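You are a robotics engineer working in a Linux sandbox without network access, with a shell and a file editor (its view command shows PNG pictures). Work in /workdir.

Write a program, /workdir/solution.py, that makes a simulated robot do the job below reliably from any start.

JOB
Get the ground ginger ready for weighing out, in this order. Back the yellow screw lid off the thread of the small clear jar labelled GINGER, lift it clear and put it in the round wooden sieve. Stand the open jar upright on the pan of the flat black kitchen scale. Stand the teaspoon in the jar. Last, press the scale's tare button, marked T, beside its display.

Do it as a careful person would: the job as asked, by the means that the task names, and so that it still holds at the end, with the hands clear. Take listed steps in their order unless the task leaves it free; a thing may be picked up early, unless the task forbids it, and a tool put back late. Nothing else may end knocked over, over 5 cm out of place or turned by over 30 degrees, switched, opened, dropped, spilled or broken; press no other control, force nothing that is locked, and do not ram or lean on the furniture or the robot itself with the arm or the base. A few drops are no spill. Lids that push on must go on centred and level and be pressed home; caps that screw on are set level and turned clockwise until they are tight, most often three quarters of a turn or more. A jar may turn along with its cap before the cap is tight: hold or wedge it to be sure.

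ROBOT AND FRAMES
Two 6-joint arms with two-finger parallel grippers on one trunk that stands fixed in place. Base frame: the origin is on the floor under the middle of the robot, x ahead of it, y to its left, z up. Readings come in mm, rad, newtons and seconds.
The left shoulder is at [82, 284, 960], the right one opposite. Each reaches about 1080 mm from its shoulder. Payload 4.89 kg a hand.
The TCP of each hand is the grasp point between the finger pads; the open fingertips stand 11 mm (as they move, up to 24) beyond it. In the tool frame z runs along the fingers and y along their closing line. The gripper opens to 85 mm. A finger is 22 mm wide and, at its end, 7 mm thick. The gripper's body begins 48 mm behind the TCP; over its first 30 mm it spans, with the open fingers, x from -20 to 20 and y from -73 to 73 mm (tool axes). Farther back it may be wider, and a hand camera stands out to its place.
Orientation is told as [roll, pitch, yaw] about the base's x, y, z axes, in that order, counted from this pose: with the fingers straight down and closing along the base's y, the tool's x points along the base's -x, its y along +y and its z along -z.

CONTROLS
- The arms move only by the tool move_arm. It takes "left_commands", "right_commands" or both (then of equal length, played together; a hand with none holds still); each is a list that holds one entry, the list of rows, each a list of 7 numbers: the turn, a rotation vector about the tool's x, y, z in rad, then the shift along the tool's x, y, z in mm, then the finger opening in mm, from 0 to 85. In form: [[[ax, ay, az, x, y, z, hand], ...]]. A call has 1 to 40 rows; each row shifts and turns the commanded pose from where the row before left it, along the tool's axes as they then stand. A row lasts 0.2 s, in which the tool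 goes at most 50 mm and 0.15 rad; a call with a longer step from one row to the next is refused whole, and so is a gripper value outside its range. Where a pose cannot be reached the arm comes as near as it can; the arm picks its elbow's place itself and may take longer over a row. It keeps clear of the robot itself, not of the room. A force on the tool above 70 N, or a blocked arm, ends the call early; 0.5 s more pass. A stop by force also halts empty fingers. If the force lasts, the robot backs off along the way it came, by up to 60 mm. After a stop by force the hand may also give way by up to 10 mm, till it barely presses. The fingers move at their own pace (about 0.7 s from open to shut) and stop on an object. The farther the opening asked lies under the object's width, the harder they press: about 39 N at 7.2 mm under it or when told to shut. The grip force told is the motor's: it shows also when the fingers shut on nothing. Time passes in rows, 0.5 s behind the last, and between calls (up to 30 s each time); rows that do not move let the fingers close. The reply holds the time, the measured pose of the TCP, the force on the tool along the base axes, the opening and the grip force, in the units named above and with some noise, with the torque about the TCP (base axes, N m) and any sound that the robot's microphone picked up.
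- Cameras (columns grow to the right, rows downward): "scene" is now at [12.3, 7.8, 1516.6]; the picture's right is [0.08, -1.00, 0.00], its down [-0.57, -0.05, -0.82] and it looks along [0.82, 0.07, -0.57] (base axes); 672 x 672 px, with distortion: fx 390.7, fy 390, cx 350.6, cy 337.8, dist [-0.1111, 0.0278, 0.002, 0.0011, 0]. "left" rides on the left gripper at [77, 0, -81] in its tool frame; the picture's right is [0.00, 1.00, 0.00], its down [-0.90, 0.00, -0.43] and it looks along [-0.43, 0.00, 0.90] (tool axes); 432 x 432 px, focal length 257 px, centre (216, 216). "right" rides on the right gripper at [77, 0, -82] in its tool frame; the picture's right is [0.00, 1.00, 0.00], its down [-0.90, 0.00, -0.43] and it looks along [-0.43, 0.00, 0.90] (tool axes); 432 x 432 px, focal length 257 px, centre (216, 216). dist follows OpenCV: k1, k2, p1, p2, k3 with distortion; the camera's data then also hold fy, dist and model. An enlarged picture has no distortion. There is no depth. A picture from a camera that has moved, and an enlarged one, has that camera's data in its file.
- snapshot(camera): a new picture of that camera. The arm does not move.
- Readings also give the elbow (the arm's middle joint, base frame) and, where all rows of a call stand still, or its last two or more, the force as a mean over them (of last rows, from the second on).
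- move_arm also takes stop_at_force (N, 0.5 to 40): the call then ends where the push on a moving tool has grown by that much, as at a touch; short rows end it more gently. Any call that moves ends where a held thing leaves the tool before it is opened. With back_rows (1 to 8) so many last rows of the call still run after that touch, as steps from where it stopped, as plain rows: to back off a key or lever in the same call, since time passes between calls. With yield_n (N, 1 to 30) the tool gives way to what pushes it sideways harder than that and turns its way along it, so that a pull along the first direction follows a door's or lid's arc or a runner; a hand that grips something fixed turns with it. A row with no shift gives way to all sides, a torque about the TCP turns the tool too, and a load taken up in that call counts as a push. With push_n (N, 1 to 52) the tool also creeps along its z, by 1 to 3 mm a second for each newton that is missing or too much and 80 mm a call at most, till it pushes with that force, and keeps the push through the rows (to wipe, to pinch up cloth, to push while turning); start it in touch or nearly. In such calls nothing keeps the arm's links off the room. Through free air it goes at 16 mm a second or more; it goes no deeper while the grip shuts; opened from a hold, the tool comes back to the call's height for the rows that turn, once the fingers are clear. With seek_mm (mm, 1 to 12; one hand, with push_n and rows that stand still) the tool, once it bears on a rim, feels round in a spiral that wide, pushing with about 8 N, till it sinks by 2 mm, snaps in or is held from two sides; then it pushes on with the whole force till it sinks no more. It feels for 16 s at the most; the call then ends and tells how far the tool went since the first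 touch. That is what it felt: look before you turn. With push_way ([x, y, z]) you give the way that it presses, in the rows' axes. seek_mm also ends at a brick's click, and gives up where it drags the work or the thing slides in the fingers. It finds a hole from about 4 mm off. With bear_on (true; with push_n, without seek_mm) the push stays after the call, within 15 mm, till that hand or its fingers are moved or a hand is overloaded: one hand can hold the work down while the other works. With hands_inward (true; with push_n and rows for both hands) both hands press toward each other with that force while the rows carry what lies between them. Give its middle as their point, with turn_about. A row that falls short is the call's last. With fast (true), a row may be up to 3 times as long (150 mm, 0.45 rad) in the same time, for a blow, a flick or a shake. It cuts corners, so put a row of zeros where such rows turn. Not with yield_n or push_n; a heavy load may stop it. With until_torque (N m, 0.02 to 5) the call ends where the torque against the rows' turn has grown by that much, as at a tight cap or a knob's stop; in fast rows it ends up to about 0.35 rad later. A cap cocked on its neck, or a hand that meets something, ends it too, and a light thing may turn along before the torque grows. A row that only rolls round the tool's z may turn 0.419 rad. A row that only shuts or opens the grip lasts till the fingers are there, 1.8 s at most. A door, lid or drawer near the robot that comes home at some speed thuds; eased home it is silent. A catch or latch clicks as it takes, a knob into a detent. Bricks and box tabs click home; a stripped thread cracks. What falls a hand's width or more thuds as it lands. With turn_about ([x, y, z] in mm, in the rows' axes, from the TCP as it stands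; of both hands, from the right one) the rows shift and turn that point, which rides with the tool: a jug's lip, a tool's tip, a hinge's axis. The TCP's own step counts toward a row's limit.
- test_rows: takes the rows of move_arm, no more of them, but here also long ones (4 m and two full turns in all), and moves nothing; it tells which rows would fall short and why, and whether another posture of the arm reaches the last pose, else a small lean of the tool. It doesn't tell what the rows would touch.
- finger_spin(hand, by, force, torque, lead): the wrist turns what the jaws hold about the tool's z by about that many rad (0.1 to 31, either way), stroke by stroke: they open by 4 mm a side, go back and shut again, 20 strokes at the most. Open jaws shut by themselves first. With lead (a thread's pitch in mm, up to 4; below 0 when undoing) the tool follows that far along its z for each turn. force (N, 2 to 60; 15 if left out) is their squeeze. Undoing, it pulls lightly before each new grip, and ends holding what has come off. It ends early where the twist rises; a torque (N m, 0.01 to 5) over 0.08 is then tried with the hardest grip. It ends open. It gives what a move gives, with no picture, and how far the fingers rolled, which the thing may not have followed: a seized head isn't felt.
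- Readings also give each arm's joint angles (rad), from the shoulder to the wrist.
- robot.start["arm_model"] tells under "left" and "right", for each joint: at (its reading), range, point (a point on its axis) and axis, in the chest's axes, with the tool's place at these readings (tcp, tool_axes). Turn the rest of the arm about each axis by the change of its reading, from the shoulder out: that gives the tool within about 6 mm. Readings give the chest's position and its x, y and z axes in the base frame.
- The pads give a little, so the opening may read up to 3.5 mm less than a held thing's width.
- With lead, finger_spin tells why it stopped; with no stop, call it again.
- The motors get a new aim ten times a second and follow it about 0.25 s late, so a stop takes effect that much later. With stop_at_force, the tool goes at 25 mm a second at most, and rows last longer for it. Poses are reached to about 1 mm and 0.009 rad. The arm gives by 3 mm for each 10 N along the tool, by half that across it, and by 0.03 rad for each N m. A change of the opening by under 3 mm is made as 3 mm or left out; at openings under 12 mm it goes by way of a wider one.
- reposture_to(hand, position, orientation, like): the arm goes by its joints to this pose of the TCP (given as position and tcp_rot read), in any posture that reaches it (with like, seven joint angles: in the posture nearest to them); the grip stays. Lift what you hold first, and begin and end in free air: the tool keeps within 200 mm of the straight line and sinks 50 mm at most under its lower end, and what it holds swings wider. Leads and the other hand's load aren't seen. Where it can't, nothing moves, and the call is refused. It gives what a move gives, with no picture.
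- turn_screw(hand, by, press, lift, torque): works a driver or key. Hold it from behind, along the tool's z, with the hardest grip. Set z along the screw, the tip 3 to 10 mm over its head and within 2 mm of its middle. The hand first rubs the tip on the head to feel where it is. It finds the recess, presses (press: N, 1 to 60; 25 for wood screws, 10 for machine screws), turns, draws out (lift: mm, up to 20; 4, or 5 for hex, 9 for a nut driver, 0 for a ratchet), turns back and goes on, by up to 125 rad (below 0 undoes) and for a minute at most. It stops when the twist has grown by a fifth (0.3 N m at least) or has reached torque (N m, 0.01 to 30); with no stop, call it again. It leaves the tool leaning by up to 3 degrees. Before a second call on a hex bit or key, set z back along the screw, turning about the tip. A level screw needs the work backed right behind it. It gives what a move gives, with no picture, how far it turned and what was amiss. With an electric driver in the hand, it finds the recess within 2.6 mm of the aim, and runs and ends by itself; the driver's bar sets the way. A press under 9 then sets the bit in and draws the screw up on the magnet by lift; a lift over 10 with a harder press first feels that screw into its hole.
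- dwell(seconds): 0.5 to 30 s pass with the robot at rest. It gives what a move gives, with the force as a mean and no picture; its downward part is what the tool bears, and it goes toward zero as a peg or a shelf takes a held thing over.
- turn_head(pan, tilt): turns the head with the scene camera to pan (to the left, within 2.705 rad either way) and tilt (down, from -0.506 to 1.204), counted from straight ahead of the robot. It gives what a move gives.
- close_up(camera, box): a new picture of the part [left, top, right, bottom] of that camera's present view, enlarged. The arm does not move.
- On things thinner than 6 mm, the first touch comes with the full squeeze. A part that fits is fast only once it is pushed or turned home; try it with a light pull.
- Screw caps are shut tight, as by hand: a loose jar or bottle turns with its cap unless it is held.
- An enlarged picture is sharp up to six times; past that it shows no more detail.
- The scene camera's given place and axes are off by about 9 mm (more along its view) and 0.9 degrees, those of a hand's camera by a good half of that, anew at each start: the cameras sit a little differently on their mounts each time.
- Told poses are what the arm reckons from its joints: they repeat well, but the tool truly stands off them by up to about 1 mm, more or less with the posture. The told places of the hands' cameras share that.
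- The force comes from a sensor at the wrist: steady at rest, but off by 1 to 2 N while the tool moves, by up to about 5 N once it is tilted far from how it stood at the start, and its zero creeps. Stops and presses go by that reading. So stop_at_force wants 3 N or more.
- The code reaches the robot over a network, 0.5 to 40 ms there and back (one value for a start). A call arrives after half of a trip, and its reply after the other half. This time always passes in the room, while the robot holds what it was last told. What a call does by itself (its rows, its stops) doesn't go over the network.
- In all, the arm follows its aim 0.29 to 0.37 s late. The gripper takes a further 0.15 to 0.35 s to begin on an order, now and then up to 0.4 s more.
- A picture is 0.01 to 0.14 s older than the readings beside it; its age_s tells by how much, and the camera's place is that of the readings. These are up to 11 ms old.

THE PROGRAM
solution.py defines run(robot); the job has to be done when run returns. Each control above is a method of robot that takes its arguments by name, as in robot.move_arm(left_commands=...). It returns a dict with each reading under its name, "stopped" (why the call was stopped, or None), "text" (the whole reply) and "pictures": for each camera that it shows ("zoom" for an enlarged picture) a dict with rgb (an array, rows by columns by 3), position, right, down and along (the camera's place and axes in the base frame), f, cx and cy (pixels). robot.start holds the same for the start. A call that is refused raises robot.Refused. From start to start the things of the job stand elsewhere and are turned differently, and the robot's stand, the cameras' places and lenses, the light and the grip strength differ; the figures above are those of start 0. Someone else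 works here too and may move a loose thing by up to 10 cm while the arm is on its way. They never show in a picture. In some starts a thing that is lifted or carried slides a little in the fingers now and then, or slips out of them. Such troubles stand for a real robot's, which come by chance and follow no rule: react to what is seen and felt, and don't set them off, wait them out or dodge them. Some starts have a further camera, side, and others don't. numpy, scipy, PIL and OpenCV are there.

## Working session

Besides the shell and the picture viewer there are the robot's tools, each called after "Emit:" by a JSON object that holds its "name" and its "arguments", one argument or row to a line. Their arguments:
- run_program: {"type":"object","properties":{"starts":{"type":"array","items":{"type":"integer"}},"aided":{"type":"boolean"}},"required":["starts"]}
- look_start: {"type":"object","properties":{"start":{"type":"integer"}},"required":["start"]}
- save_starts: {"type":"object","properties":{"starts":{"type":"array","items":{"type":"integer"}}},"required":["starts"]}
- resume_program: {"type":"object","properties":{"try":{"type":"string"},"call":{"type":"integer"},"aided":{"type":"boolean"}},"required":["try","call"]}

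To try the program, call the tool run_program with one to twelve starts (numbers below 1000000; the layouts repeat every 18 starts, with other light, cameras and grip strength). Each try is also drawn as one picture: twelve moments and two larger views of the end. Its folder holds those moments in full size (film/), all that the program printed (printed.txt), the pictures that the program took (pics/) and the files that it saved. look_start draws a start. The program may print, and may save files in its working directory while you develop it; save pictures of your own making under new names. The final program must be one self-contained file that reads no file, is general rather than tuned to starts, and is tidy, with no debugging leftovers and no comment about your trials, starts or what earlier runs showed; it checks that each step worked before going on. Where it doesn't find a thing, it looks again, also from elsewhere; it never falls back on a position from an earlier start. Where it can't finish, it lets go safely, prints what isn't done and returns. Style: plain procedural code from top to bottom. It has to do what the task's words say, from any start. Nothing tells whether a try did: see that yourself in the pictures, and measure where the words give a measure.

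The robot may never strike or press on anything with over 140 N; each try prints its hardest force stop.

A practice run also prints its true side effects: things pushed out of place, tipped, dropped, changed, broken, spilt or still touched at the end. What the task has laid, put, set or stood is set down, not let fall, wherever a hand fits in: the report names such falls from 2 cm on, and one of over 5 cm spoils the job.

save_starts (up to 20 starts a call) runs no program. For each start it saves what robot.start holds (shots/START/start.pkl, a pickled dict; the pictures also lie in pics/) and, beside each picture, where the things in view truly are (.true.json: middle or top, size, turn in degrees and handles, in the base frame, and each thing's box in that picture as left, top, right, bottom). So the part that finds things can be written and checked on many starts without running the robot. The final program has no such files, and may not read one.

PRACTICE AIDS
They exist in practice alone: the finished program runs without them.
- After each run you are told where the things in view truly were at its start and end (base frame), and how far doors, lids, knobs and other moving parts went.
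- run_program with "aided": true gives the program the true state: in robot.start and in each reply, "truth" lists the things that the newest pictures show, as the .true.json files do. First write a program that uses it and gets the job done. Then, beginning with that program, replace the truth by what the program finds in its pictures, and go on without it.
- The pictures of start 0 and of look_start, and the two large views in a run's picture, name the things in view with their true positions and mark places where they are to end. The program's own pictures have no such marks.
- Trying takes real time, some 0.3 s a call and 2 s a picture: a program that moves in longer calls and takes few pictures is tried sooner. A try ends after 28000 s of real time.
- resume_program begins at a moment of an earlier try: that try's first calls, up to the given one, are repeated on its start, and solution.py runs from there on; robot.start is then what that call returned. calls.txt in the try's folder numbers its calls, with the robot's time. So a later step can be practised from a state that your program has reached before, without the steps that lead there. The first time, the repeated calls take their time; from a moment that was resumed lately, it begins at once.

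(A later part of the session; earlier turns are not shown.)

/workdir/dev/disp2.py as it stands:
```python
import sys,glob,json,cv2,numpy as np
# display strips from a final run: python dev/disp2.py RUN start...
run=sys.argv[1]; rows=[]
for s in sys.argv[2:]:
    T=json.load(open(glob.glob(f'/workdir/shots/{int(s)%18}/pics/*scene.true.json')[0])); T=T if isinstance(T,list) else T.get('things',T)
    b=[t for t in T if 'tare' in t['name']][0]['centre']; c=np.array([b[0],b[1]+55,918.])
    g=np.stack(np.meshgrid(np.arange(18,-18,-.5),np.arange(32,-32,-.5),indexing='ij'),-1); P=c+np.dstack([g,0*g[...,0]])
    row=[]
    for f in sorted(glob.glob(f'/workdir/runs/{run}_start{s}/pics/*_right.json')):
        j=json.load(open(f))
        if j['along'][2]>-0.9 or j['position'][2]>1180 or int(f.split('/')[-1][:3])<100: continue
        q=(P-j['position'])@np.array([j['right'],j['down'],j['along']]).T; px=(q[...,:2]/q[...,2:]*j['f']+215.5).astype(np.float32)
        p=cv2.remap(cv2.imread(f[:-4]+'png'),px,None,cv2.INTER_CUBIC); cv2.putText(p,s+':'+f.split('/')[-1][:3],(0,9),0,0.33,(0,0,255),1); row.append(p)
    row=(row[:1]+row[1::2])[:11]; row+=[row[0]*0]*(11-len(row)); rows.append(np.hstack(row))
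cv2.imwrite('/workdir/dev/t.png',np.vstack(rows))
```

Emit:
{"name": "run_program", "arguments": {
  "starts": [3000,3001,3002,3003,3004,3005,3006,3007,3008,3009,3010,3011]
}}

```text
start 3000: the program ran to its end; ended at 290 s after 176 calls; force stops 0; side effects: none; picture: runs/035_start3000/film.png
truly, at the start (base frame, mm): ginger jar middle [870.0, 86.0, 950.0], turned 180.0 degrees; screw lid of the ginger jar middle [870.0, 86.0, 996.0], turned 180.0 degrees; drum sieve middle [1030.0, 278.0, 931.0], turned 169.0 degrees; kitchen scale pan top [818.0, -100.0, 918.0], turned -90.0 degrees; teaspoon middle [721.0, 163.0, 907.0], turned 16.0 degrees; phone stand middle [-1441.0, 1659.0, 895.0], turned 108.0 degrees; kitchen scale tare button middle [714.0, -155.0, 919.0], slid to -0.0 (shut 0.0, open 2.0); kitchen scale middle [800.0, -100.0, 909.0], turned -90.0 degrees; mug middle [730.0, -380.0, 947.0], turned -160.0 degrees
truly, at the end (base frame, mm): ginger jar middle [820.0, -101.0, 968.0], turned 168.0 degrees; screw lid of the ginger jar middle [1028.0, 279.0, 923.0], turned 28.0 degrees; drum sieve middle [1030.0, 278.0, 931.0], turned 169.0 degrees; kitchen scale pan top [818.0, -100.0, 918.0], turned -90.0 degrees; teaspoon middle [828.0, -107.0, 987.0], turned 149.0 degrees; phone stand middle [-1441.0, 1659.0, 895.0], turned 108.0 degrees; kitchen scale tare button middle [714.0, -155.0, 919.0], slid to -0.0 (shut 0.0, open 2.0); sponge middle [700.0, 280.0, 916.0]; batch card middle [700.0, 470.0, 901.0], turned -88.0 degrees; mug middle [730.0, -380.0, 947.0], turned -160.0 degrees; rubber stamp middle [870.0, 420.0, 939.0], turned -80.0 degrees; ink pad middle [684.0, 660.0, 906.0], turned 0.0 degrees; kitchen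 scale middle [800.0, -100.0, 909.0], turned -90.0 degrees
truly, parts that move: kitchen scale tare button slides from 0 (shut) to 2 (open) mm: -0 at the start, -0 to 1.7 on the way, -0 at the end; desk fan vanes turns from 0 (shut) to 180 (open) degrees: 0 at the start, 0 to 0 on the way, 0 at the end; desk fan speed dial turns from 0 (shut) to 120 (open) degrees: 0 at the start, 0 to 0 on the way, 0 at the end; lid of the ink pad turns from 0 (shut) to 180 (open) degrees: 180 at the start, 180 to 180 on the way, 180 at the end; top drawer slides from 0 (shut) to 455 (open) mm: 0 at the start, 0 to 0 on the way, 0 at the end; second drawer slides from 0 (shut) to 455 (open) mm: 0 at the start, 0 to 0 on the way, 0 at the end; left cupboard door turns from 0 (shut) to 108 (open) degrees: 0 at the start, 0 to 0 on the way, 0 at the end
Done: find the things.
Done: unscrew the lid.
Done: put the lid in the sieve.
Done: stand the jar on the scale.
Done: stand the spoon in the jar.
Done: press the tare button.

start 3001: the program ran to its end; ended at 191 s after 114 calls; force stops 0; side effects: none; picture: runs/035_start3001/film.png
truly, at the start (base frame, mm): ginger jar middle [780.0, 99.0, 950.0], turned 134.0 degrees; screw lid of the ginger jar middle [780.0, 99.0, 996.0], turned 134.0 degrees; drum sieve middle [956.0, 356.0, 931.0], turned 1.0 degrees; kitchen scale pan top [768.0, -50.0, 918.0], turned -90.0 degrees; teaspoon middle [751.0, 301.0, 907.0], turned -67.0 degrees; phone stand middle [-1458.0, 1720.0, 895.0], turned 138.0 degrees; kitchen scale tare button middle [664.0, -105.0, 919.0], slid to -0.0 (shut 0.0, open 2.0); sponge middle [650.0, 330.0, 916.0]
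truly, at the end (base frame, mm): ginger jar middle [767.0, -51.0, 968.0], turned 130.0 degrees; screw lid of the ginger jar middle [955.0, 355.0, 923.0], turned 34.0 degrees; drum sieve middle [956.0, 356.0, 931.0], turned 1.0 degrees; kitchen scale pan top [768.0, -50.0, 918.0], turned -90.0 degrees; teaspoon middle [772.0, -62.0, 987.0], turned 117.0 degrees; phone stand middle [-1458.0, 1720.0, 895.0], turned 138.0 degrees; kitchen scale tare button middle [664.0, -105.0, 919.0], slid to -0.0 (shut 0.0, open 2.0); sponge middle [650.0, 330.0, 916.0]; mug middle [680.0, -330.0, 947.0], turned -160.0 degrees; batch card middle [650.0, 520.0, 901.0], turned -88.0 degrees; rubber stamp middle [820.0, 470.0, 939.0], turned -80.0 degrees; kitchen scale middle [750.0, -50.0, 909.0], turned -90.0 degrees; ink pad middle [634.0, 710.0, 906.0], turned 0.0 degrees
truly, parts that move: kitchen scale tare button slides from 0 (shut) to 2 (open) mm: -0 at the start, -0 to 1.5 on the way, -0 at the end; kettle lid turns from 0 (shut) to 82 (open) degrees: -0 at the start, -0 to -0 on the way, -0 at the end; desk fan vanes turns from 0 (shut) to 180 (open) degrees: 0 at the start, 0 to 0 on the way, 0 at the end; desk fan speed dial turns from 0 (shut) to 120 (open) degrees: 0 at the start, 0 to 0 on the way, 0 at the end; lid of the ink pad turns from 0 (shut) to 180 (open) degrees: 180 at the start, 180 to 180 on the way, 180 at the end; second drawer slides from 0 (shut) to 455 (open) mm: 0 at the start, 0 to 0 on the way, 0 at the end
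Done: find the things.
Done: unscrew the lid.
Done: put the lid in the sieve.
Done: stand the jar on the scale.
Done: stand the spoon in the jar.
Done: press the tare button.

start 3002: the program ran to its end; ended at 218 s after 122 calls; force stops 0; side effects: none; picture: runs/035_start3002/film.png
truly, at the start (base frame, mm): ginger jar middle [761.0, 161.0, 950.0], turned -40.0 degrees; screw lid of the ginger jar middle [761.0, 161.0, 996.0], turned -40.0 degrees; drum sieve middle [1013.0, 230.0, 931.0], turned 11.0 degrees; kitchen scale pan top [768.0, -150.0, 918.0], turned -90.0 degrees; teaspoon middle [648.0, 11.0, 907.0], turned -135.0 degrees; phone stand middle [-1446.0, 1490.0, 895.0], turned 96.0 degrees; kitchen scale tare button middle [664.0, -205.0, 919.0], slid to -0.0 (shut 0.0, open 2.0); sponge middle [650.0, 230.0, 916.0]; batch card middle [650.0, 420.0, 901.0], turned -88.0 degrees; kitchen scale middle [750.0, -150.0, 909.0], turned -90.0 degrees
truly, at the end (base frame, mm): ginger jar middle [769.0, -151.0, 968.0], turned -59.0 degrees; screw lid of the ginger jar middle [1012.0, 230.0, 923.0], turned -161.0 degrees; drum sieve middle [1013.0, 230.0, 931.0], turned 11.0 degrees; kitchen scale pan top [768.0, -150.0, 918.0], turned -90.0 degrees; teaspoon middle [780.0, -155.0, 988.0], turned 147.0 degrees; phone stand middle [-1446.0, 1490.0, 895.0], turned 96.0 degrees; kitchen scale tare button middle [664.0, -205.0, 919.0], slid to -0.0 (shut 0.0, open 2.0); batch card middle [650.0, 420.0, 901.0], turned -88.0 degrees; sponge middle [650.0, 230.0, 916.0]; mug middle [680.0, -430.0, 947.0], turned -160.0 degrees; rubber stamp middle [820.0, 370.0, 939.0], turned -80.0 degrees; ink pad middle [634.0, 610.0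, 906.0], turned 0.0 degrees; kitchen scale middle [750.0, -150.0, 909.0], turned -90.0 degrees; desk fan vanes middle [915.0, 563.0, 1165.0], turned to 0.0 degrees (shut 0.0, open 180.0); lid of the ink pad middle [706.0, 610.0, 905.0], turned to 180.0 degrees (shut 0.0, open 180.0)
truly, parts that move: kitchen scale tare button slides from 0 (shut) to 2 (open) mm: -0 at the start, -0 to 1.7 on the way, -0 at the end; desk fan vanes turns from 0 (shut) to 180 (open) degrees: 0 at the start, 0 to 0 on the way, 0 at the end; lid of the ink pad turns from 0 (shut) to 180 (open) degrees: 180 at the start, 180 to 180 on the way, 180 at the end; desk fan speed dial turns from 0 (shut) to 120 (open) degrees: 0 at the start, 0 to 0 on the way, 0 at the end; left cupboard door turns from 0 (shut) to 108 (open) degrees: 0 at the start, 0 to 0 on the way, 0 at the end
Done: find the things.
Done: unscrew the lid.
Done: put the lid in the sieve.
Done: stand the jar on the scale.
Done: stand the spoon in the jar.
Done: press the tare button.

start 3003: the program ran to its end; ended at 302 s after 195 calls; force stops 0; side effects: none; picture: runs/035_start3003/film.png
truly, at the start (base frame, mm): ginger jar middle [776.0, 303.0, 950.0], turned -64.0 degrees; screw lid of the ginger jar middle [776.0, 303.0, 996.0], turned -64.0 degrees; drum sieve middle [930.0, 330.0, 931.0], turned 0.0 degrees; kitchen scale pan top [768.0, -50.0, 918.0], turned -90.0 degrees; teaspoon middle [594.0, 129.0, 907.0], turned 110.0 degrees; phone stand middle [-1302.0, 1819.0, 895.0], turned 31.0 degrees; kitchen scale tare button middle [664.0, -105.0, 919.0], slid to -0.0 (shut 0.0, open 2.0); kitchen scale middle [750.0, -50.0, 909.0], turned -90.0 degrees; mug middle [680.0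, -330.0, 947.0], turned -160.0 degrees
truly, at the end (base frame, mm): ginger jar middle [767.0, -53.0, 968.0], turned -60.0 degrees; screw lid of the ginger jar middle [929.0, 331.0, 923.0], turned -173.0 degrees; drum sieve middle [930.0, 330.0, 931.0], turned 0.0 degrees; teaspoon middle [776.0, -57.0, 986.0], turned 153.0 degrees; phone stand middle [-1302.0, 1819.0, 895.0], turned 31.0 degrees; kitchen scale tare button middle [664.0, -105.0, 919.0], slid to -0.0 (shut 0.0, open 2.0); sponge middle [650.0, 330.0, 916.0]; mug middle [680.0, -330.0, 947.0], turned -160.0 degrees; batch card middle [650.0, 520.0, 901.0], turned -88.0 degrees; rubber stamp middle [820.0, 470.0, 939.0], turned -80.0 degrees; kitchen scale middle [750.0, -50.0, 909.0], turned -90.0 degrees; ink pad middle [634.0, 710.0, 906.0], turned 0.0 degrees
truly, parts that move: kitchen scale tare button slides from 0 (shut) to 2 (open) mm: -0 at the start, -0 to 1.8 on the way, -0 at the end; kettle lid turns from 0 (shut) to 82 (open) degrees: -0 at the start, -0 to -0 on the way, -0 at the end; desk fan vanes turns from 0 (shut) to 180 (open) degrees: 0 at the start, 0 to 0 on the way, 0 at the end; desk fan speed dial turns from 0 (shut) to 120 (open) degrees: 0 at the start, 0 to 0 on the way, 0 at the end; left cupboard door turns from 0 (shut) to 108 (open) degrees: 0 at the start, 0 to 0 on the way, 0 at the end
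Done: find the things.
Done: unscrew the lid.
Done: put the lid in the sieve.
Done: stand the jar on the scale.
Done: stand the spoon in the jar.
Done: press the tare button.

start 3004: the program ran to its end; ended at 201 s after 113 calls; force stops 0; side effects: none; picture: runs/035_start3004/film.png
truly, at the start (base frame, mm): ginger jar middle [762.0, 198.0, 950.0], turned 167.0 degrees; screw lid of the ginger jar middle [762.0, 198.0, 996.0], turned 167.0 degrees; drum sieve middle [930.0, 230.0, 931.0], turned 0.0 degrees; kitchen scale pan top [768.0, -150.0, 918.0], turned -90.0 degrees; teaspoon middle [839.0, 80.0, 907.0], turned 24.0 degrees; kitchen scale tare button middle [664.0, -205.0, 919.0], slid to -0.0 (shut 0.0, open 2.0); sponge middle [650.0, 230.0, 916.0]; batch card middle [650.0, 420.0, 901.0], turned -88.0 degrees; kitchen scale middle [750.0, -150.0, 909.0], turned -90.0 degrees
truly, at the end (base frame, mm): ginger jar middle [769.0, -152.0, 968.0], turned 135.0 degrees; screw lid of the ginger jar middle [932.0, 231.0, 923.0], turned 42.0 degrees; drum sieve middle [930.0, 230.0, 931.0], turned 0.0 degrees; kitchen scale pan top [768.0, -150.0, 918.0], turned -90.0 degrees; teaspoon middle [784.0, -156.0, 993.0], turned 164.0 degrees; kitchen scale tare button middle [664.0, -205.0, 919.0], slid to -0.0 (shut 0.0, open 2.0); batch card middle [650.0, 420.0, 901.0], turned -88.0 degrees; sponge middle [650.0, 230.0, 916.0]; mug middle [680.0, -430.0, 947.0], turned -160.0 degrees; rubber stamp middle [820.0, 370.0, 939.0], turned -80.0 degrees; ink pad middle [634.0, 610.0, 906.0], turned 0.0 degrees; kitchen scale middle [750.0, -150.0, 909.0], turned -90.0 degrees; lid of the ink pad middle [706.0, 610.0, 905.0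], turned to 180.0 degrees (shut 0.0, open 180.0); desk fan vanes middle [915.0, 563.0, 1165.0], turned to 0.0 degrees (shut 0.0, open 180.0)
truly, parts that move: kitchen scale tare button slides from 0 (shut) to 2 (open) mm: -0 at the start, -0 to 1.6 on the way, -0 at the end; desk fan vanes turns from 0 (shut) to 180 (open) degrees: 0 at the start, 0 to 0 on the way, 0 at the end; lid of the ink pad turns from 0 (shut) to 180 (open) degrees: 180 at the start, 180 to 180 on the way, 180 at the end; desk fan speed dial turns from 0 (shut) to 120 (open) degrees: 0 at the start, 0 to 0 on the way, 0 at the end; top drawer slides from 0 (shut) to 455 (open) mm: 0 at the start, 0 to 0 on the way, 0 at the end; second drawer slides from 0 (shut) to 455 (open) mm: 0 at the start, 0 to 0 on the way, 0 at the end
Done: find the things.
Done: unscrew the lid.
Done: put the lid in the sieve.
Done: stand the jar on the scale.
Done: stand the spoon in the jar.
Done: press the tare button.

start 3005: the program ran to its end; ended at 196 s after 116 calls; force stops 0; side effects: none; picture: runs/035_start3005/film.png
truly, at the start (base frame, mm): ginger jar middle [816.0, 138.0, 950.0], turned 168.0 degrees; screw lid of the ginger jar middle [816.0, 138.0, 996.0], turned 168.0 degrees; drum sieve middle [930.0, 280.0, 931.0], turned 0.0 degrees; kitchen scale pan top [768.0, -100.0, 918.0], turned -90.0 degrees; teaspoon middle [699.0, 124.0, 907.0], turned 122.0 degrees; phone stand middle [-1482.0, 1575.0, 895.0], turned 171.0 degrees; kitchen scale tare button middle [664.0, -155.0, 919.0], slid to -0.0 (shut 0.0, open 2.0); kitchen scale middle [750.0, -100.0, 909.0], turned -90.0 degrees; mug middle [680.0, -380.0, 947.0], turned -160.0 degrees; sponge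 middle [650.0, 280.0, 916.0]
truly, at the end (base frame, mm): ginger jar middle [769.0, -101.0, 968.0], turned 157.0 degrees; screw lid of the ginger jar middle [930.0, 279.0, 923.0], turned 61.0 degrees; drum sieve middle [930.0, 280.0, 931.0], turned 0.0 degrees; kitchen scale pan top [768.0, -100.0, 918.0], turned -90.0 degrees; teaspoon middle [779.0, -107.0, 988.0], turned 155.0 degrees; phone stand middle [-1482.0, 1575.0, 895.0], turned 171.0 degrees; kitchen scale tare button middle [664.0, -155.0, 919.0], slid to -0.0 (shut 0.0, open 2.0); sponge middle [650.0, 280.0, 916.0]; mug middle [680.0, -380.0, 947.0], turned -160.0 degrees; batch card middle [650.0, 470.0, 901.0], turned -88.0 degrees; rubber stamp middle [820.0, 420.0, 939.0], turned -80.0 degrees; ink pad middle [634.0, 660.0, 906.0], turned 0.0 degrees; kitchen scale middle [750.0, -100.0, 909.0], turned -90.0 degrees; desk fan vanes middle [915.0, 613.0, 1165.0], turned to 0.0 degrees (shut 0.0, open 180.0); lid of the ink pad middle [706.0, 660.0, 905.0], turned to 180.0 degrees (shut 0.0, open 180.0)
truly, parts that move: kitchen scale tare button slides from 0 (shut) to 2 (open) mm: -0 at the start, -0 to 1.7 on the way, -0 at the end; desk fan vanes turns from 0 (shut) to 180 (open) degrees: 0 at the start, 0 to 0 on the way, 0 at the end; lid of the ink pad turns from 0 (shut) to 180 (open) degrees: 180 at the start, 180 to 180 on the way, 180 at the end; top drawer slides from 0 (shut) to 455 (open) mm: 0 at the start, 0 to 0 on the way, 0 at the end
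Done: find the things.
Done: unscrew the lid.
Done: put the lid in the sieve.
Done: stand the jar on the scale.
Done: stand the spoon in the jar.
Done: press the tare button.

start 3006: the program ran to its end; ended at 240 s after 142 calls; force stops 0; side effects: none; picture: runs/035_start3006/film.png
truly, at the start (base frame, mm): ginger jar middle [836.0, 183.0, 950.0], turned 94.0 degrees; screw lid of the ginger jar middle [836.0, 183.0, 996.0], turned 94.0 degrees; drum sieve middle [1017.0, 248.0, 931.0], turned 97.0 degrees; kitchen scale pan top [818.0, -150.0, 918.0], turned -90.0 degrees; teaspoon middle [659.0, 26.0, 907.0], turned 148.0 degrees; kitchen scale tare button middle [714.0, -205.0, 919.0], slid to -0.0 (shut 0.0, open 2.0)
truly, at the end (base frame, mm): ginger jar middle [819.0, -152.0, 968.0], turned 75.0 degrees; screw lid of the ginger jar middle [1017.0, 249.0, 923.0], turned -15.0 degrees; drum sieve middle [1017.0, 248.0, 931.0], turned 97.0 degrees; teaspoon middle [825.0, -163.0, 988.0], turned 130.0 degrees; kitchen scale tare button middle [714.0, -205.0, 919.0], slid to -0.0 (shut 0.0, open 2.0); batch card middle [700.0, 420.0, 901.0], turned -88.0 degrees; sponge middle [700.0, 230.0, 916.0]; mug middle [730.0, -430.0, 947.0], turned -160.0 degrees; ink pad middle [684.0, 610.0, 906.0], turned 0.0 degrees; rubber stamp middle [870.0, 370.0, 939.0], turned -80.0 degrees; lid of the ink pad middle [756.0, 610.0, 905.0], turned to 180.0 degrees (shut 0.0, open 180.0); kitchen scale middle [800.0, -150.0, 909.0], turned -90.0 degrees; desk fan vanes middle [965.0, 563.0, 1165.0], turned to 0.0 degrees (shut 0.0, open 180.0)
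truly, parts that move: kitchen scale tare button slides from 0 (shut) to 2 (open) mm: -0 at the start, -0 to 1.7 on the way, -0 at the end; desk fan vanes turns from 0 (shut) to 180 (open) degrees: 0 at the start, 0 to 0 on the way, 0 at the end; desk fan speed dial turns from 0 (shut) to 120 (open) degrees: 0 at the start, 0 to 0 on the way, 0 at the end; lid of the ink pad turns from 0 (shut) to 180 (open) degrees: 180 at the start, 180 to 180 on the way, 180 at the end; top drawer slides from 0 (shut) to 455 (open) mm: 0 at the start, 0 to 0 on the way, 0 at the end; left cupboard door turns from 0 (shut) to 108 (open) degrees: 0 at the start, 0 to 0 on the way, 0 at the end
Done: find the things.
Done: unscrew the lid.
Done: put the lid in the sieve.
Done: stand the jar on the scale.
Done: stand the spoon in the jar.
Done: press the tare button.

start 3007: the program ran to its end; ended at 218 s after 140 calls; force stops 0; side effects: none; picture: runs/035_start3007/film.png
truly, at the start (base frame, mm): ginger jar middle [800.0, 111.0, 950.0], turned -102.0 degrees; screw lid of the ginger jar middle [800.0, 111.0, 996.0], turned -102.0 degrees; drum sieve middle [894.0, 320.0, 931.0], turned 6.0 degrees; kitchen scale pan top [768.0, -50.0, 918.0], turned -90.0 degrees; teaspoon middle [671.0, 130.0, 907.0], turned -116.0 degrees; phone stand middle [-1422.0, 1569.0, 895.0], turned -147.0 degrees; kitchen scale tare button middle [664.0, -105.0, 919.0], slid to -0.0 (shut 0.0, open 2.0); sponge middle [650.0, 330.0, 916.0]; batch card middle [650.0, 520.0, 901.0], turned -88.0 degrees; rubber stamp middle [820.0, 470.0, 939.0], turned -80.0 degrees
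truly, at the end (base frame, mm): ginger jar middle [768.0, -52.0, 968.0], turned -111.0 degrees; screw lid of the ginger jar middle [895.0, 320.0, 923.0], turned 155.0 degrees; drum sieve middle [894.0, 320.0, 931.0], turned 6.0 degrees; kitchen scale pan top [768.0, -50.0, 918.0], turned -90.0 degrees; teaspoon middle [776.0, -57.0, 986.0], turned 142.0 degrees; phone stand middle [-1422.0, 1569.0, 895.0], turned -147.0 degrees; kitchen scale tare button middle [664.0, -105.0, 919.0], slid to -0.0 (shut 0.0, open 2.0); sponge middle [650.0, 330.0, 916.0]; mug middle [680.0, -330.0, 947.0], turned -160.0 degrees; batch card middle [650.0, 520.0, 901.0], turned -88.0 degrees; rubber stamp middle [820.0, 470.0, 939.0], turned -80.0 degrees; kitchen scale middle [750.0, -50.0, 909.0], turned -90.0 degrees; ink pad middle [634.0, 710.0, 906.0], turned 0.0 degrees
truly, parts that move: kitchen scale tare button slides from 0 (shut) to 2 (open) mm: -0 at the start, -0 to 2 on the way, -0 at the end; kettle lid turns from 0 (shut) to 82 (open) degrees: -0 at the start, -0 to -0 on the way, -0 at the end; desk fan vanes turns from 0 (shut) to 180 (open) degrees: 0 at the start, 0 to 0 on the way, 0 at the end; top drawer slides from 0 (shut) to 455 (open) mm: 0 at the start, 0 to 0 on the way, 0 at the end; second drawer slides from 0 (shut) to 455 (open) mm: 0 at the start, 0 to 0 on the way, 0 at the end
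Done: find the things.
Done: unscrew the lid.
Done: put the lid in the sieve.
Done: stand the jar on the scale.
Done: stand the spoon in the jar.
Done: press the tare button.

start 3008: the program ran to its end; ended at 335 s after 222 calls; force stops 0; side effects: none; picture: runs/035_start3008/film.png
truly, at the start (base frame, mm): ginger jar middle [821.0, 183.0, 950.0], turned 77.0 degrees; screw lid of the ginger jar middle [821.0, 183.0, 996.0], turned 77.0 degrees; drum sieve middle [997.0, 291.0, 931.0], turned 169.0 degrees; kitchen scale pan top [768.0, -100.0, 918.0], turned -90.0 degrees; teaspoon middle [683.0, 131.0, 907.0], turned 119.0 degrees; phone stand middle [-1426.0, 1536.0, 895.0], turned 2.0 degrees; kitchen scale tare button middle [664.0, -155.0, 919.0], slid to -0.0 (shut 0.0, open 2.0)
truly, at the end (base frame, mm): ginger jar middle [770.0, -99.0, 968.0], turned 62.0 degrees; screw lid of the ginger jar middle [999.0, 295.0, 923.0], turned -30.0 degrees; drum sieve middle [997.0, 291.0, 931.0], turned 169.0 degrees; kitchen scale pan top [768.0, -100.0, 918.0], turned -90.0 degrees; teaspoon middle [774.0, -106.0, 985.0], turned 141.0 degrees; phone stand middle [-1426.0, 1536.0, 895.0], turned 2.0 degrees; kitchen scale tare button middle [664.0, -155.0, 919.0], slid to -0.0 (shut 0.0, open 2.0); sponge middle [650.0, 280.0, 916.0]; mug middle [680.0, -380.0, 947.0], turned -160.0 degrees; batch card middle [650.0, 470.0, 901.0], turned -88.0 degrees; rubber stamp middle [820.0, 420.0, 939.0], turned -80.0 degrees; ink pad middle [634.0, 660.0, 906.0], turned 0.0 degrees; kitchen scale middle [750.0, -100.0, 909.0], turned -90.0 degrees; desk fan vanes middle [915.0, 613.0, 1165.0], turned to 0.0 degrees (shut 0.0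, open 180.0); lid of the ink pad middle [706.0, 660.0, 905.0], turned to 180.0 degrees (shut 0.0, open 180.0)
truly, parts that move: kitchen scale tare button slides from 0 (shut) to 2 (open) mm: -0 at the start, -0 to 1.8 on the way, -0 at the end; desk fan vanes turns from 0 (shut) to 180 (open) degrees: 0 at the start, 0 to 0 on the way, 0 at the end; lid of the ink pad turns from 0 (shut) to 180 (open) degrees: 180 at the start, 180 to 180 on the way, 180 at the end; desk fan speed dial turns from 0 (shut) to 120 (open) degrees: 0 at the start, 0 to 0 on the way, 0 at the end
Done: find the things.
Done: unscrew the lid.
Done: put the lid in the sieve.
Done: stand the jar on the scale.
Done: stand the spoon in the jar.
Done: press the tare button.

start 3009: the program ran to its end; ended at 221 s after 131 calls; force stops 0; side effects: none; picture: runs/035_start3009/film.png
truly, at the start (base frame, mm): ginger jar middle [765.0, 198.0, 950.0], turned -93.0 degrees; screw lid of the ginger jar middle [765.0, 198.0, 996.0], turned -93.0 degrees; drum sieve middle [988.0, 250.0, 931.0], turned -6.0 degrees; kitchen scale pan top [768.0, -150.0, 918.0], turned -90.0 degrees; teaspoon middle [740.0, 1.0, 907.0], turned 36.0 degrees; phone stand middle [-1510.0, 1580.0, 895.0], turned -174.0 degrees; kitchen scale tare button middle [664.0, -205.0, 919.0], slid to -0.0 (shut 0.0, open 2.0); sponge middle [650.0, 230.0, 916.0]; batch card middle [650.0, 420.0, 901.0], turned -88.0 degrees
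truly, at the end (base frame, mm): ginger jar middle [767.0, -151.0, 968.0], turned -123.0 degrees; screw lid of the ginger jar middle [988.0, 250.0, 923.0], turned 145.0 degrees; drum sieve middle [988.0, 250.0, 931.0], turned -6.0 degrees; kitchen scale pan top [768.0, -150.0, 918.0], turned -90.0 degrees; teaspoon middle [778.0, -153.0, 987.0], turned 149.0 degrees; phone stand middle [-1510.0, 1580.0, 895.0], turned -174.0 degrees; kitchen scale tare button middle [664.0, -205.0, 919.0], slid to -0.0 (shut 0.0, open 2.0); batch card middle [650.0, 420.0, 901.0], turned -88.0 degrees; sponge middle [650.0, 230.0, 916.0]; mug middle [680.0, -430.0, 947.0], turned -160.0 degrees; rubber stamp middle [820.0, 370.0, 939.0], turned -80.0 degrees; ink pad middle [634.0, 610.0, 906.0], turned 0.0 degrees; kitchen scale middle [750.0, -150.0, 909.0], turned -90.0 degrees; lid of the ink pad middle [706.0, 610.0, 905.0], turned to 180.0 degrees (shut 0.0, open 180.0); desk fan vanes middle [915.0, 563.0, 1165.0], turned to 0.0 degrees (shut 0.0, open 180.0)
truly, parts that move: kitchen scale tare button slides from 0 (shut) to 2 (open) mm: -0 at the start, -0 to 1.7 on the way, -0 at the end; desk fan vanes turns from 0 (shut) to 180 (open) degrees: 0 at the start, 0 to 0 on the way, 0 at the end; lid of the ink pad turns from 0 (shut) to 180 (open) degrees: 180 at the start, 180 to 180 on the way, 180 at the end; desk fan speed dial turns from 0 (shut) to 120 (open) degrees: 0 at the start, 0 to 0 on the way, 0 at the end; left cupboard door turns from 0 (shut) to 108 (open) degrees: 0 at the start, 0 to 0 on the way, 0 at the end
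Done: find the things.
Done: unscrew the lid.
Done: put the lid in the sieve.
Done: stand the jar on the scale.
Done: stand the spoon in the jar.
Done: press the tare button.

start 3010: the program ran to its end; ended at 196 s after 123 calls; force stops 0; side effects: none; picture: runs/035_start3010/film.png
truly, at the start (base frame, mm): ginger jar middle [843.0, 136.0, 950.0], turned 70.0 degrees; screw lid of the ginger jar middle [843.0, 136.0, 996.0], turned 70.0 degrees; drum sieve middle [930.0, 330.0, 931.0], turned 0.0 degrees; kitchen scale pan top [768.0, -50.0, 918.0], turned -90.0 degrees; teaspoon middle [615.0, 138.0, 907.0], turned 74.0 degrees; phone stand middle [-1489.0, 1615.0, 895.0], turned 8.0 degrees; kitchen scale tare button middle [664.0, -105.0, 919.0], slid to -0.0 (shut 0.0, open 2.0); sponge middle [650.0, 330.0, 916.0]; mug middle [680.0, -330.0, 947.0], turned -160.0 degrees; kitchen scale middle [750.0, -50.0, 909.0], turned -90.0 degrees; batch card middle [650.0, 520.0, 901.0], turned -88.0 degrees
truly, at the end (base frame, mm): ginger jar middle [768.0, -52.0, 968.0], turned 63.0 degrees; screw lid of the ginger jar middle [931.0, 330.0, 923.0], turned -30.0 degrees; drum sieve middle [930.0, 330.0, 931.0], turned 0.0 degrees; kitchen scale pan top [768.0, -50.0, 918.0], turned -90.0 degrees; teaspoon middle [777.0, -60.0, 988.0], turned 137.0 degrees; phone stand middle [-1489.0, 1615.0, 895.0], turned 8.0 degrees; kitchen scale tare button middle [664.0, -105.0, 919.0], slid to -0.0 (shut 0.0, open 2.0); sponge middle [650.0, 330.0, 916.0]; mug middle [680.0, -330.0, 947.0], turned -160.0 degrees; batch card middle [650.0, 520.0, 901.0], turned -88.0 degrees; rubber stamp middle [820.0, 470.0, 939.0], turned -80.0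 degrees; kitchen scale middle [750.0, -50.0, 909.0], turned -90.0 degrees; ink pad middle [634.0, 710.0, 906.0], turned 0.0 degrees
truly, parts that move: kitchen scale tare button slides from 0 (shut) to 2 (open) mm: -0 at the start, -0 to 1.8 on the way, -0 at the end; kettle lid turns from 0 (shut) to 82 (open) degrees: -0 at the start, -0 to -0 on the way, -0 at the end; desk fan vanes turns from 0 (shut) to 180 (open) degrees: 0 at the start, 0 to 0 on the way, 0 at the end; top drawer slides from 0 (shut) to 455 (open) mm: 0 at the start, 0 to 0 on the way, 0 at the end; left cupboard door turns from 0 (shut) to 108 (open) degrees: 0 at the start, 0 to 0 on the way, 0 at the end
Done: find the things.
Done: unscrew the lid.
Done: put the lid in the sieve.
Done: stand the jar on the scale.
Done: stand the spoon in the jar.
Done: press the tare button.

start 3011: the program ran to its end; ended at 220 s after 131 calls; force stops 0; side effects: none; picture: runs/035_start3011/film.png
truly, at the start (base frame, mm): ginger jar middle [832.0, 81.0, 950.0], turned -123.0 degrees; screw lid of the ginger jar middle [832.0, 81.0, 996.0], turned -123.0 degrees; drum sieve middle [930.0, 230.0, 931.0], turned 0.0 degrees; kitchen scale pan top [768.0, -150.0, 918.0], turned -90.0 degrees; teaspoon middle [617.0, 27.0, 907.0], turned 121.0 degrees; phone stand middle [-1518.0, 1534.0, 895.0], turned -173.0 degrees; kitchen scale tare button middle [664.0, -205.0, 919.0], slid to -0.0 (shut 0.0, open 2.0); mug middle [680.0, -430.0, 947.0], turned -160.0 degrees; kitchen scale middle [750.0, -150.0, 909.0], turned -90.0 degrees
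truly, at the end (base frame, mm): ginger jar middle [768.0, -151.0, 968.0], turned -138.0 degrees; screw lid of the ginger jar middle [930.0, 230.0, 923.0], turned 129.0 degrees; drum sieve middle [930.0, 230.0, 931.0], turned 0.0 degrees; kitchen scale pan top [768.0, -150.0, 918.0], turned -90.0 degrees; teaspoon middle [780.0, -159.0, 992.0], turned 142.0 degrees; phone stand middle [-1518.0, 1534.0, 895.0], turned -173.0 degrees; kitchen scale tare button middle [664.0, -205.0, 919.0], slid to -0.0 (shut 0.0, open 2.0); batch card middle [650.0, 420.0, 901.0], turned -88.0 degrees; sponge middle [650.0, 230.0, 916.0]; mug middle [680.0, -430.0, 947.0], turned -160.0 degrees; rubber stamp middle [820.0, 370.0, 939.0], turned -80.0 degrees; ink pad middle [634.0, 610.0, 906.0], turned 0.0 degrees; kitchen scale middle [750.0, -150.0, 909.0], turned -90.0 degrees; lid of the ink pad middle [706.0, 610.0, 905.0], turned to 180.0 degrees (shut 0.0, open 180.0); desk fan vanes middle [915.0, 563.0, 1165.0], turned to 0.0 degrees (shut 0.0, open 180.0)
truly, parts that move: kitchen scale tare button slides from 0 (shut) to 2 (open) mm: -0 at the start, -0 to 1.6 on the way, -0 at the end; desk fan vanes turns from 0 (shut) to 180 (open) degrees: 0 at the start, 0 to 0 on the way, 0 at the end; lid of the ink pad turns from 0 (shut) to 180 (open) degrees: 180 at the start, 180 to 180 on the way, 180 at the end; desk fan speed dial turns from 0 (shut) to 120 (open) degrees: 0 at the start, 0 to 0 on the way, 0 at the end; second drawer slides from 0 (shut) to 455 (open) mm: 0 at the start, 0 to 0 on the way, 0 at the end; left cupboard door turns from 0 (shut) to 108 (open) degrees: 0 at the start, 0 to 0 on the way, 0 at the end
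Done: find the things.
Done: unscrew the lid.
Done: put the lid in the sieve.
Done: stand the jar on the scale.
Done: stand the spoon in the jar.
Done: press the tare button.
```

```bash
cd /workdir && python dev/disp2.py 035 $(seq 3000 3011) && cp dev/t.png dev/t2.png && python - <<'EOF'
import cv2,numpy as np,re,glob
ims=[]
for s in range(3000,3012):
    f=cv2.imread(f'runs/035_start{s}/film.png')[600:1000,760:1160]; f=cv2.resize(f[30:300,60:330],(320,320)); cv2.putText(f,str(s),(2,314),0,0.6,(255,255,255),2); ims.append(f)
    c=[l.split()[-1] for l in open(f'runs/035_start{s}/calls.txt') if l[0].isdigit()]
    t=''.join(x[0] for x in c); presses=len(re.findall('dmmmds',t))
    print(s,'calls',len(c),'presses',presses,'other dwells',t.count('d')-2*presses,'calls before tare',t.index('dmmmds'))
cv2.imwrite('dev/t.png',np.vstack([np.hstack(ims[i:i+4]) for i in (0,4,8)]))
EOF
```

```text
3000 calls 176 presses 6 other dwells 0 calls before tare 124
3001 calls 114 presses 1 other dwells 0 calls before tare 107
3002 calls 122 presses 2 other dwells 0 calls before tare 106
3003 calls 195 presses 7 other dwells 0 calls before tare 134
3004 calls 113 presses 1 other dwells 0 calls before tare 106
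3005 calls 116 presses 1 other dwells 0 calls before tare 108
3006 calls 142 presses 4 other dwells 0 calls before tare 108
3007 calls 140 presses 3 other dwells 0 calls before tare 115
3008 calls 222 presses 13 other dwells 0 calls before tare 107
3009 calls 131 presses 3 other dwells 0 calls before tare 106
3010 calls 123 presses 2 other dwells 0 calls before tare 106
3011 calls 131 presses 1 other dwells 0 calls before tare 124
```

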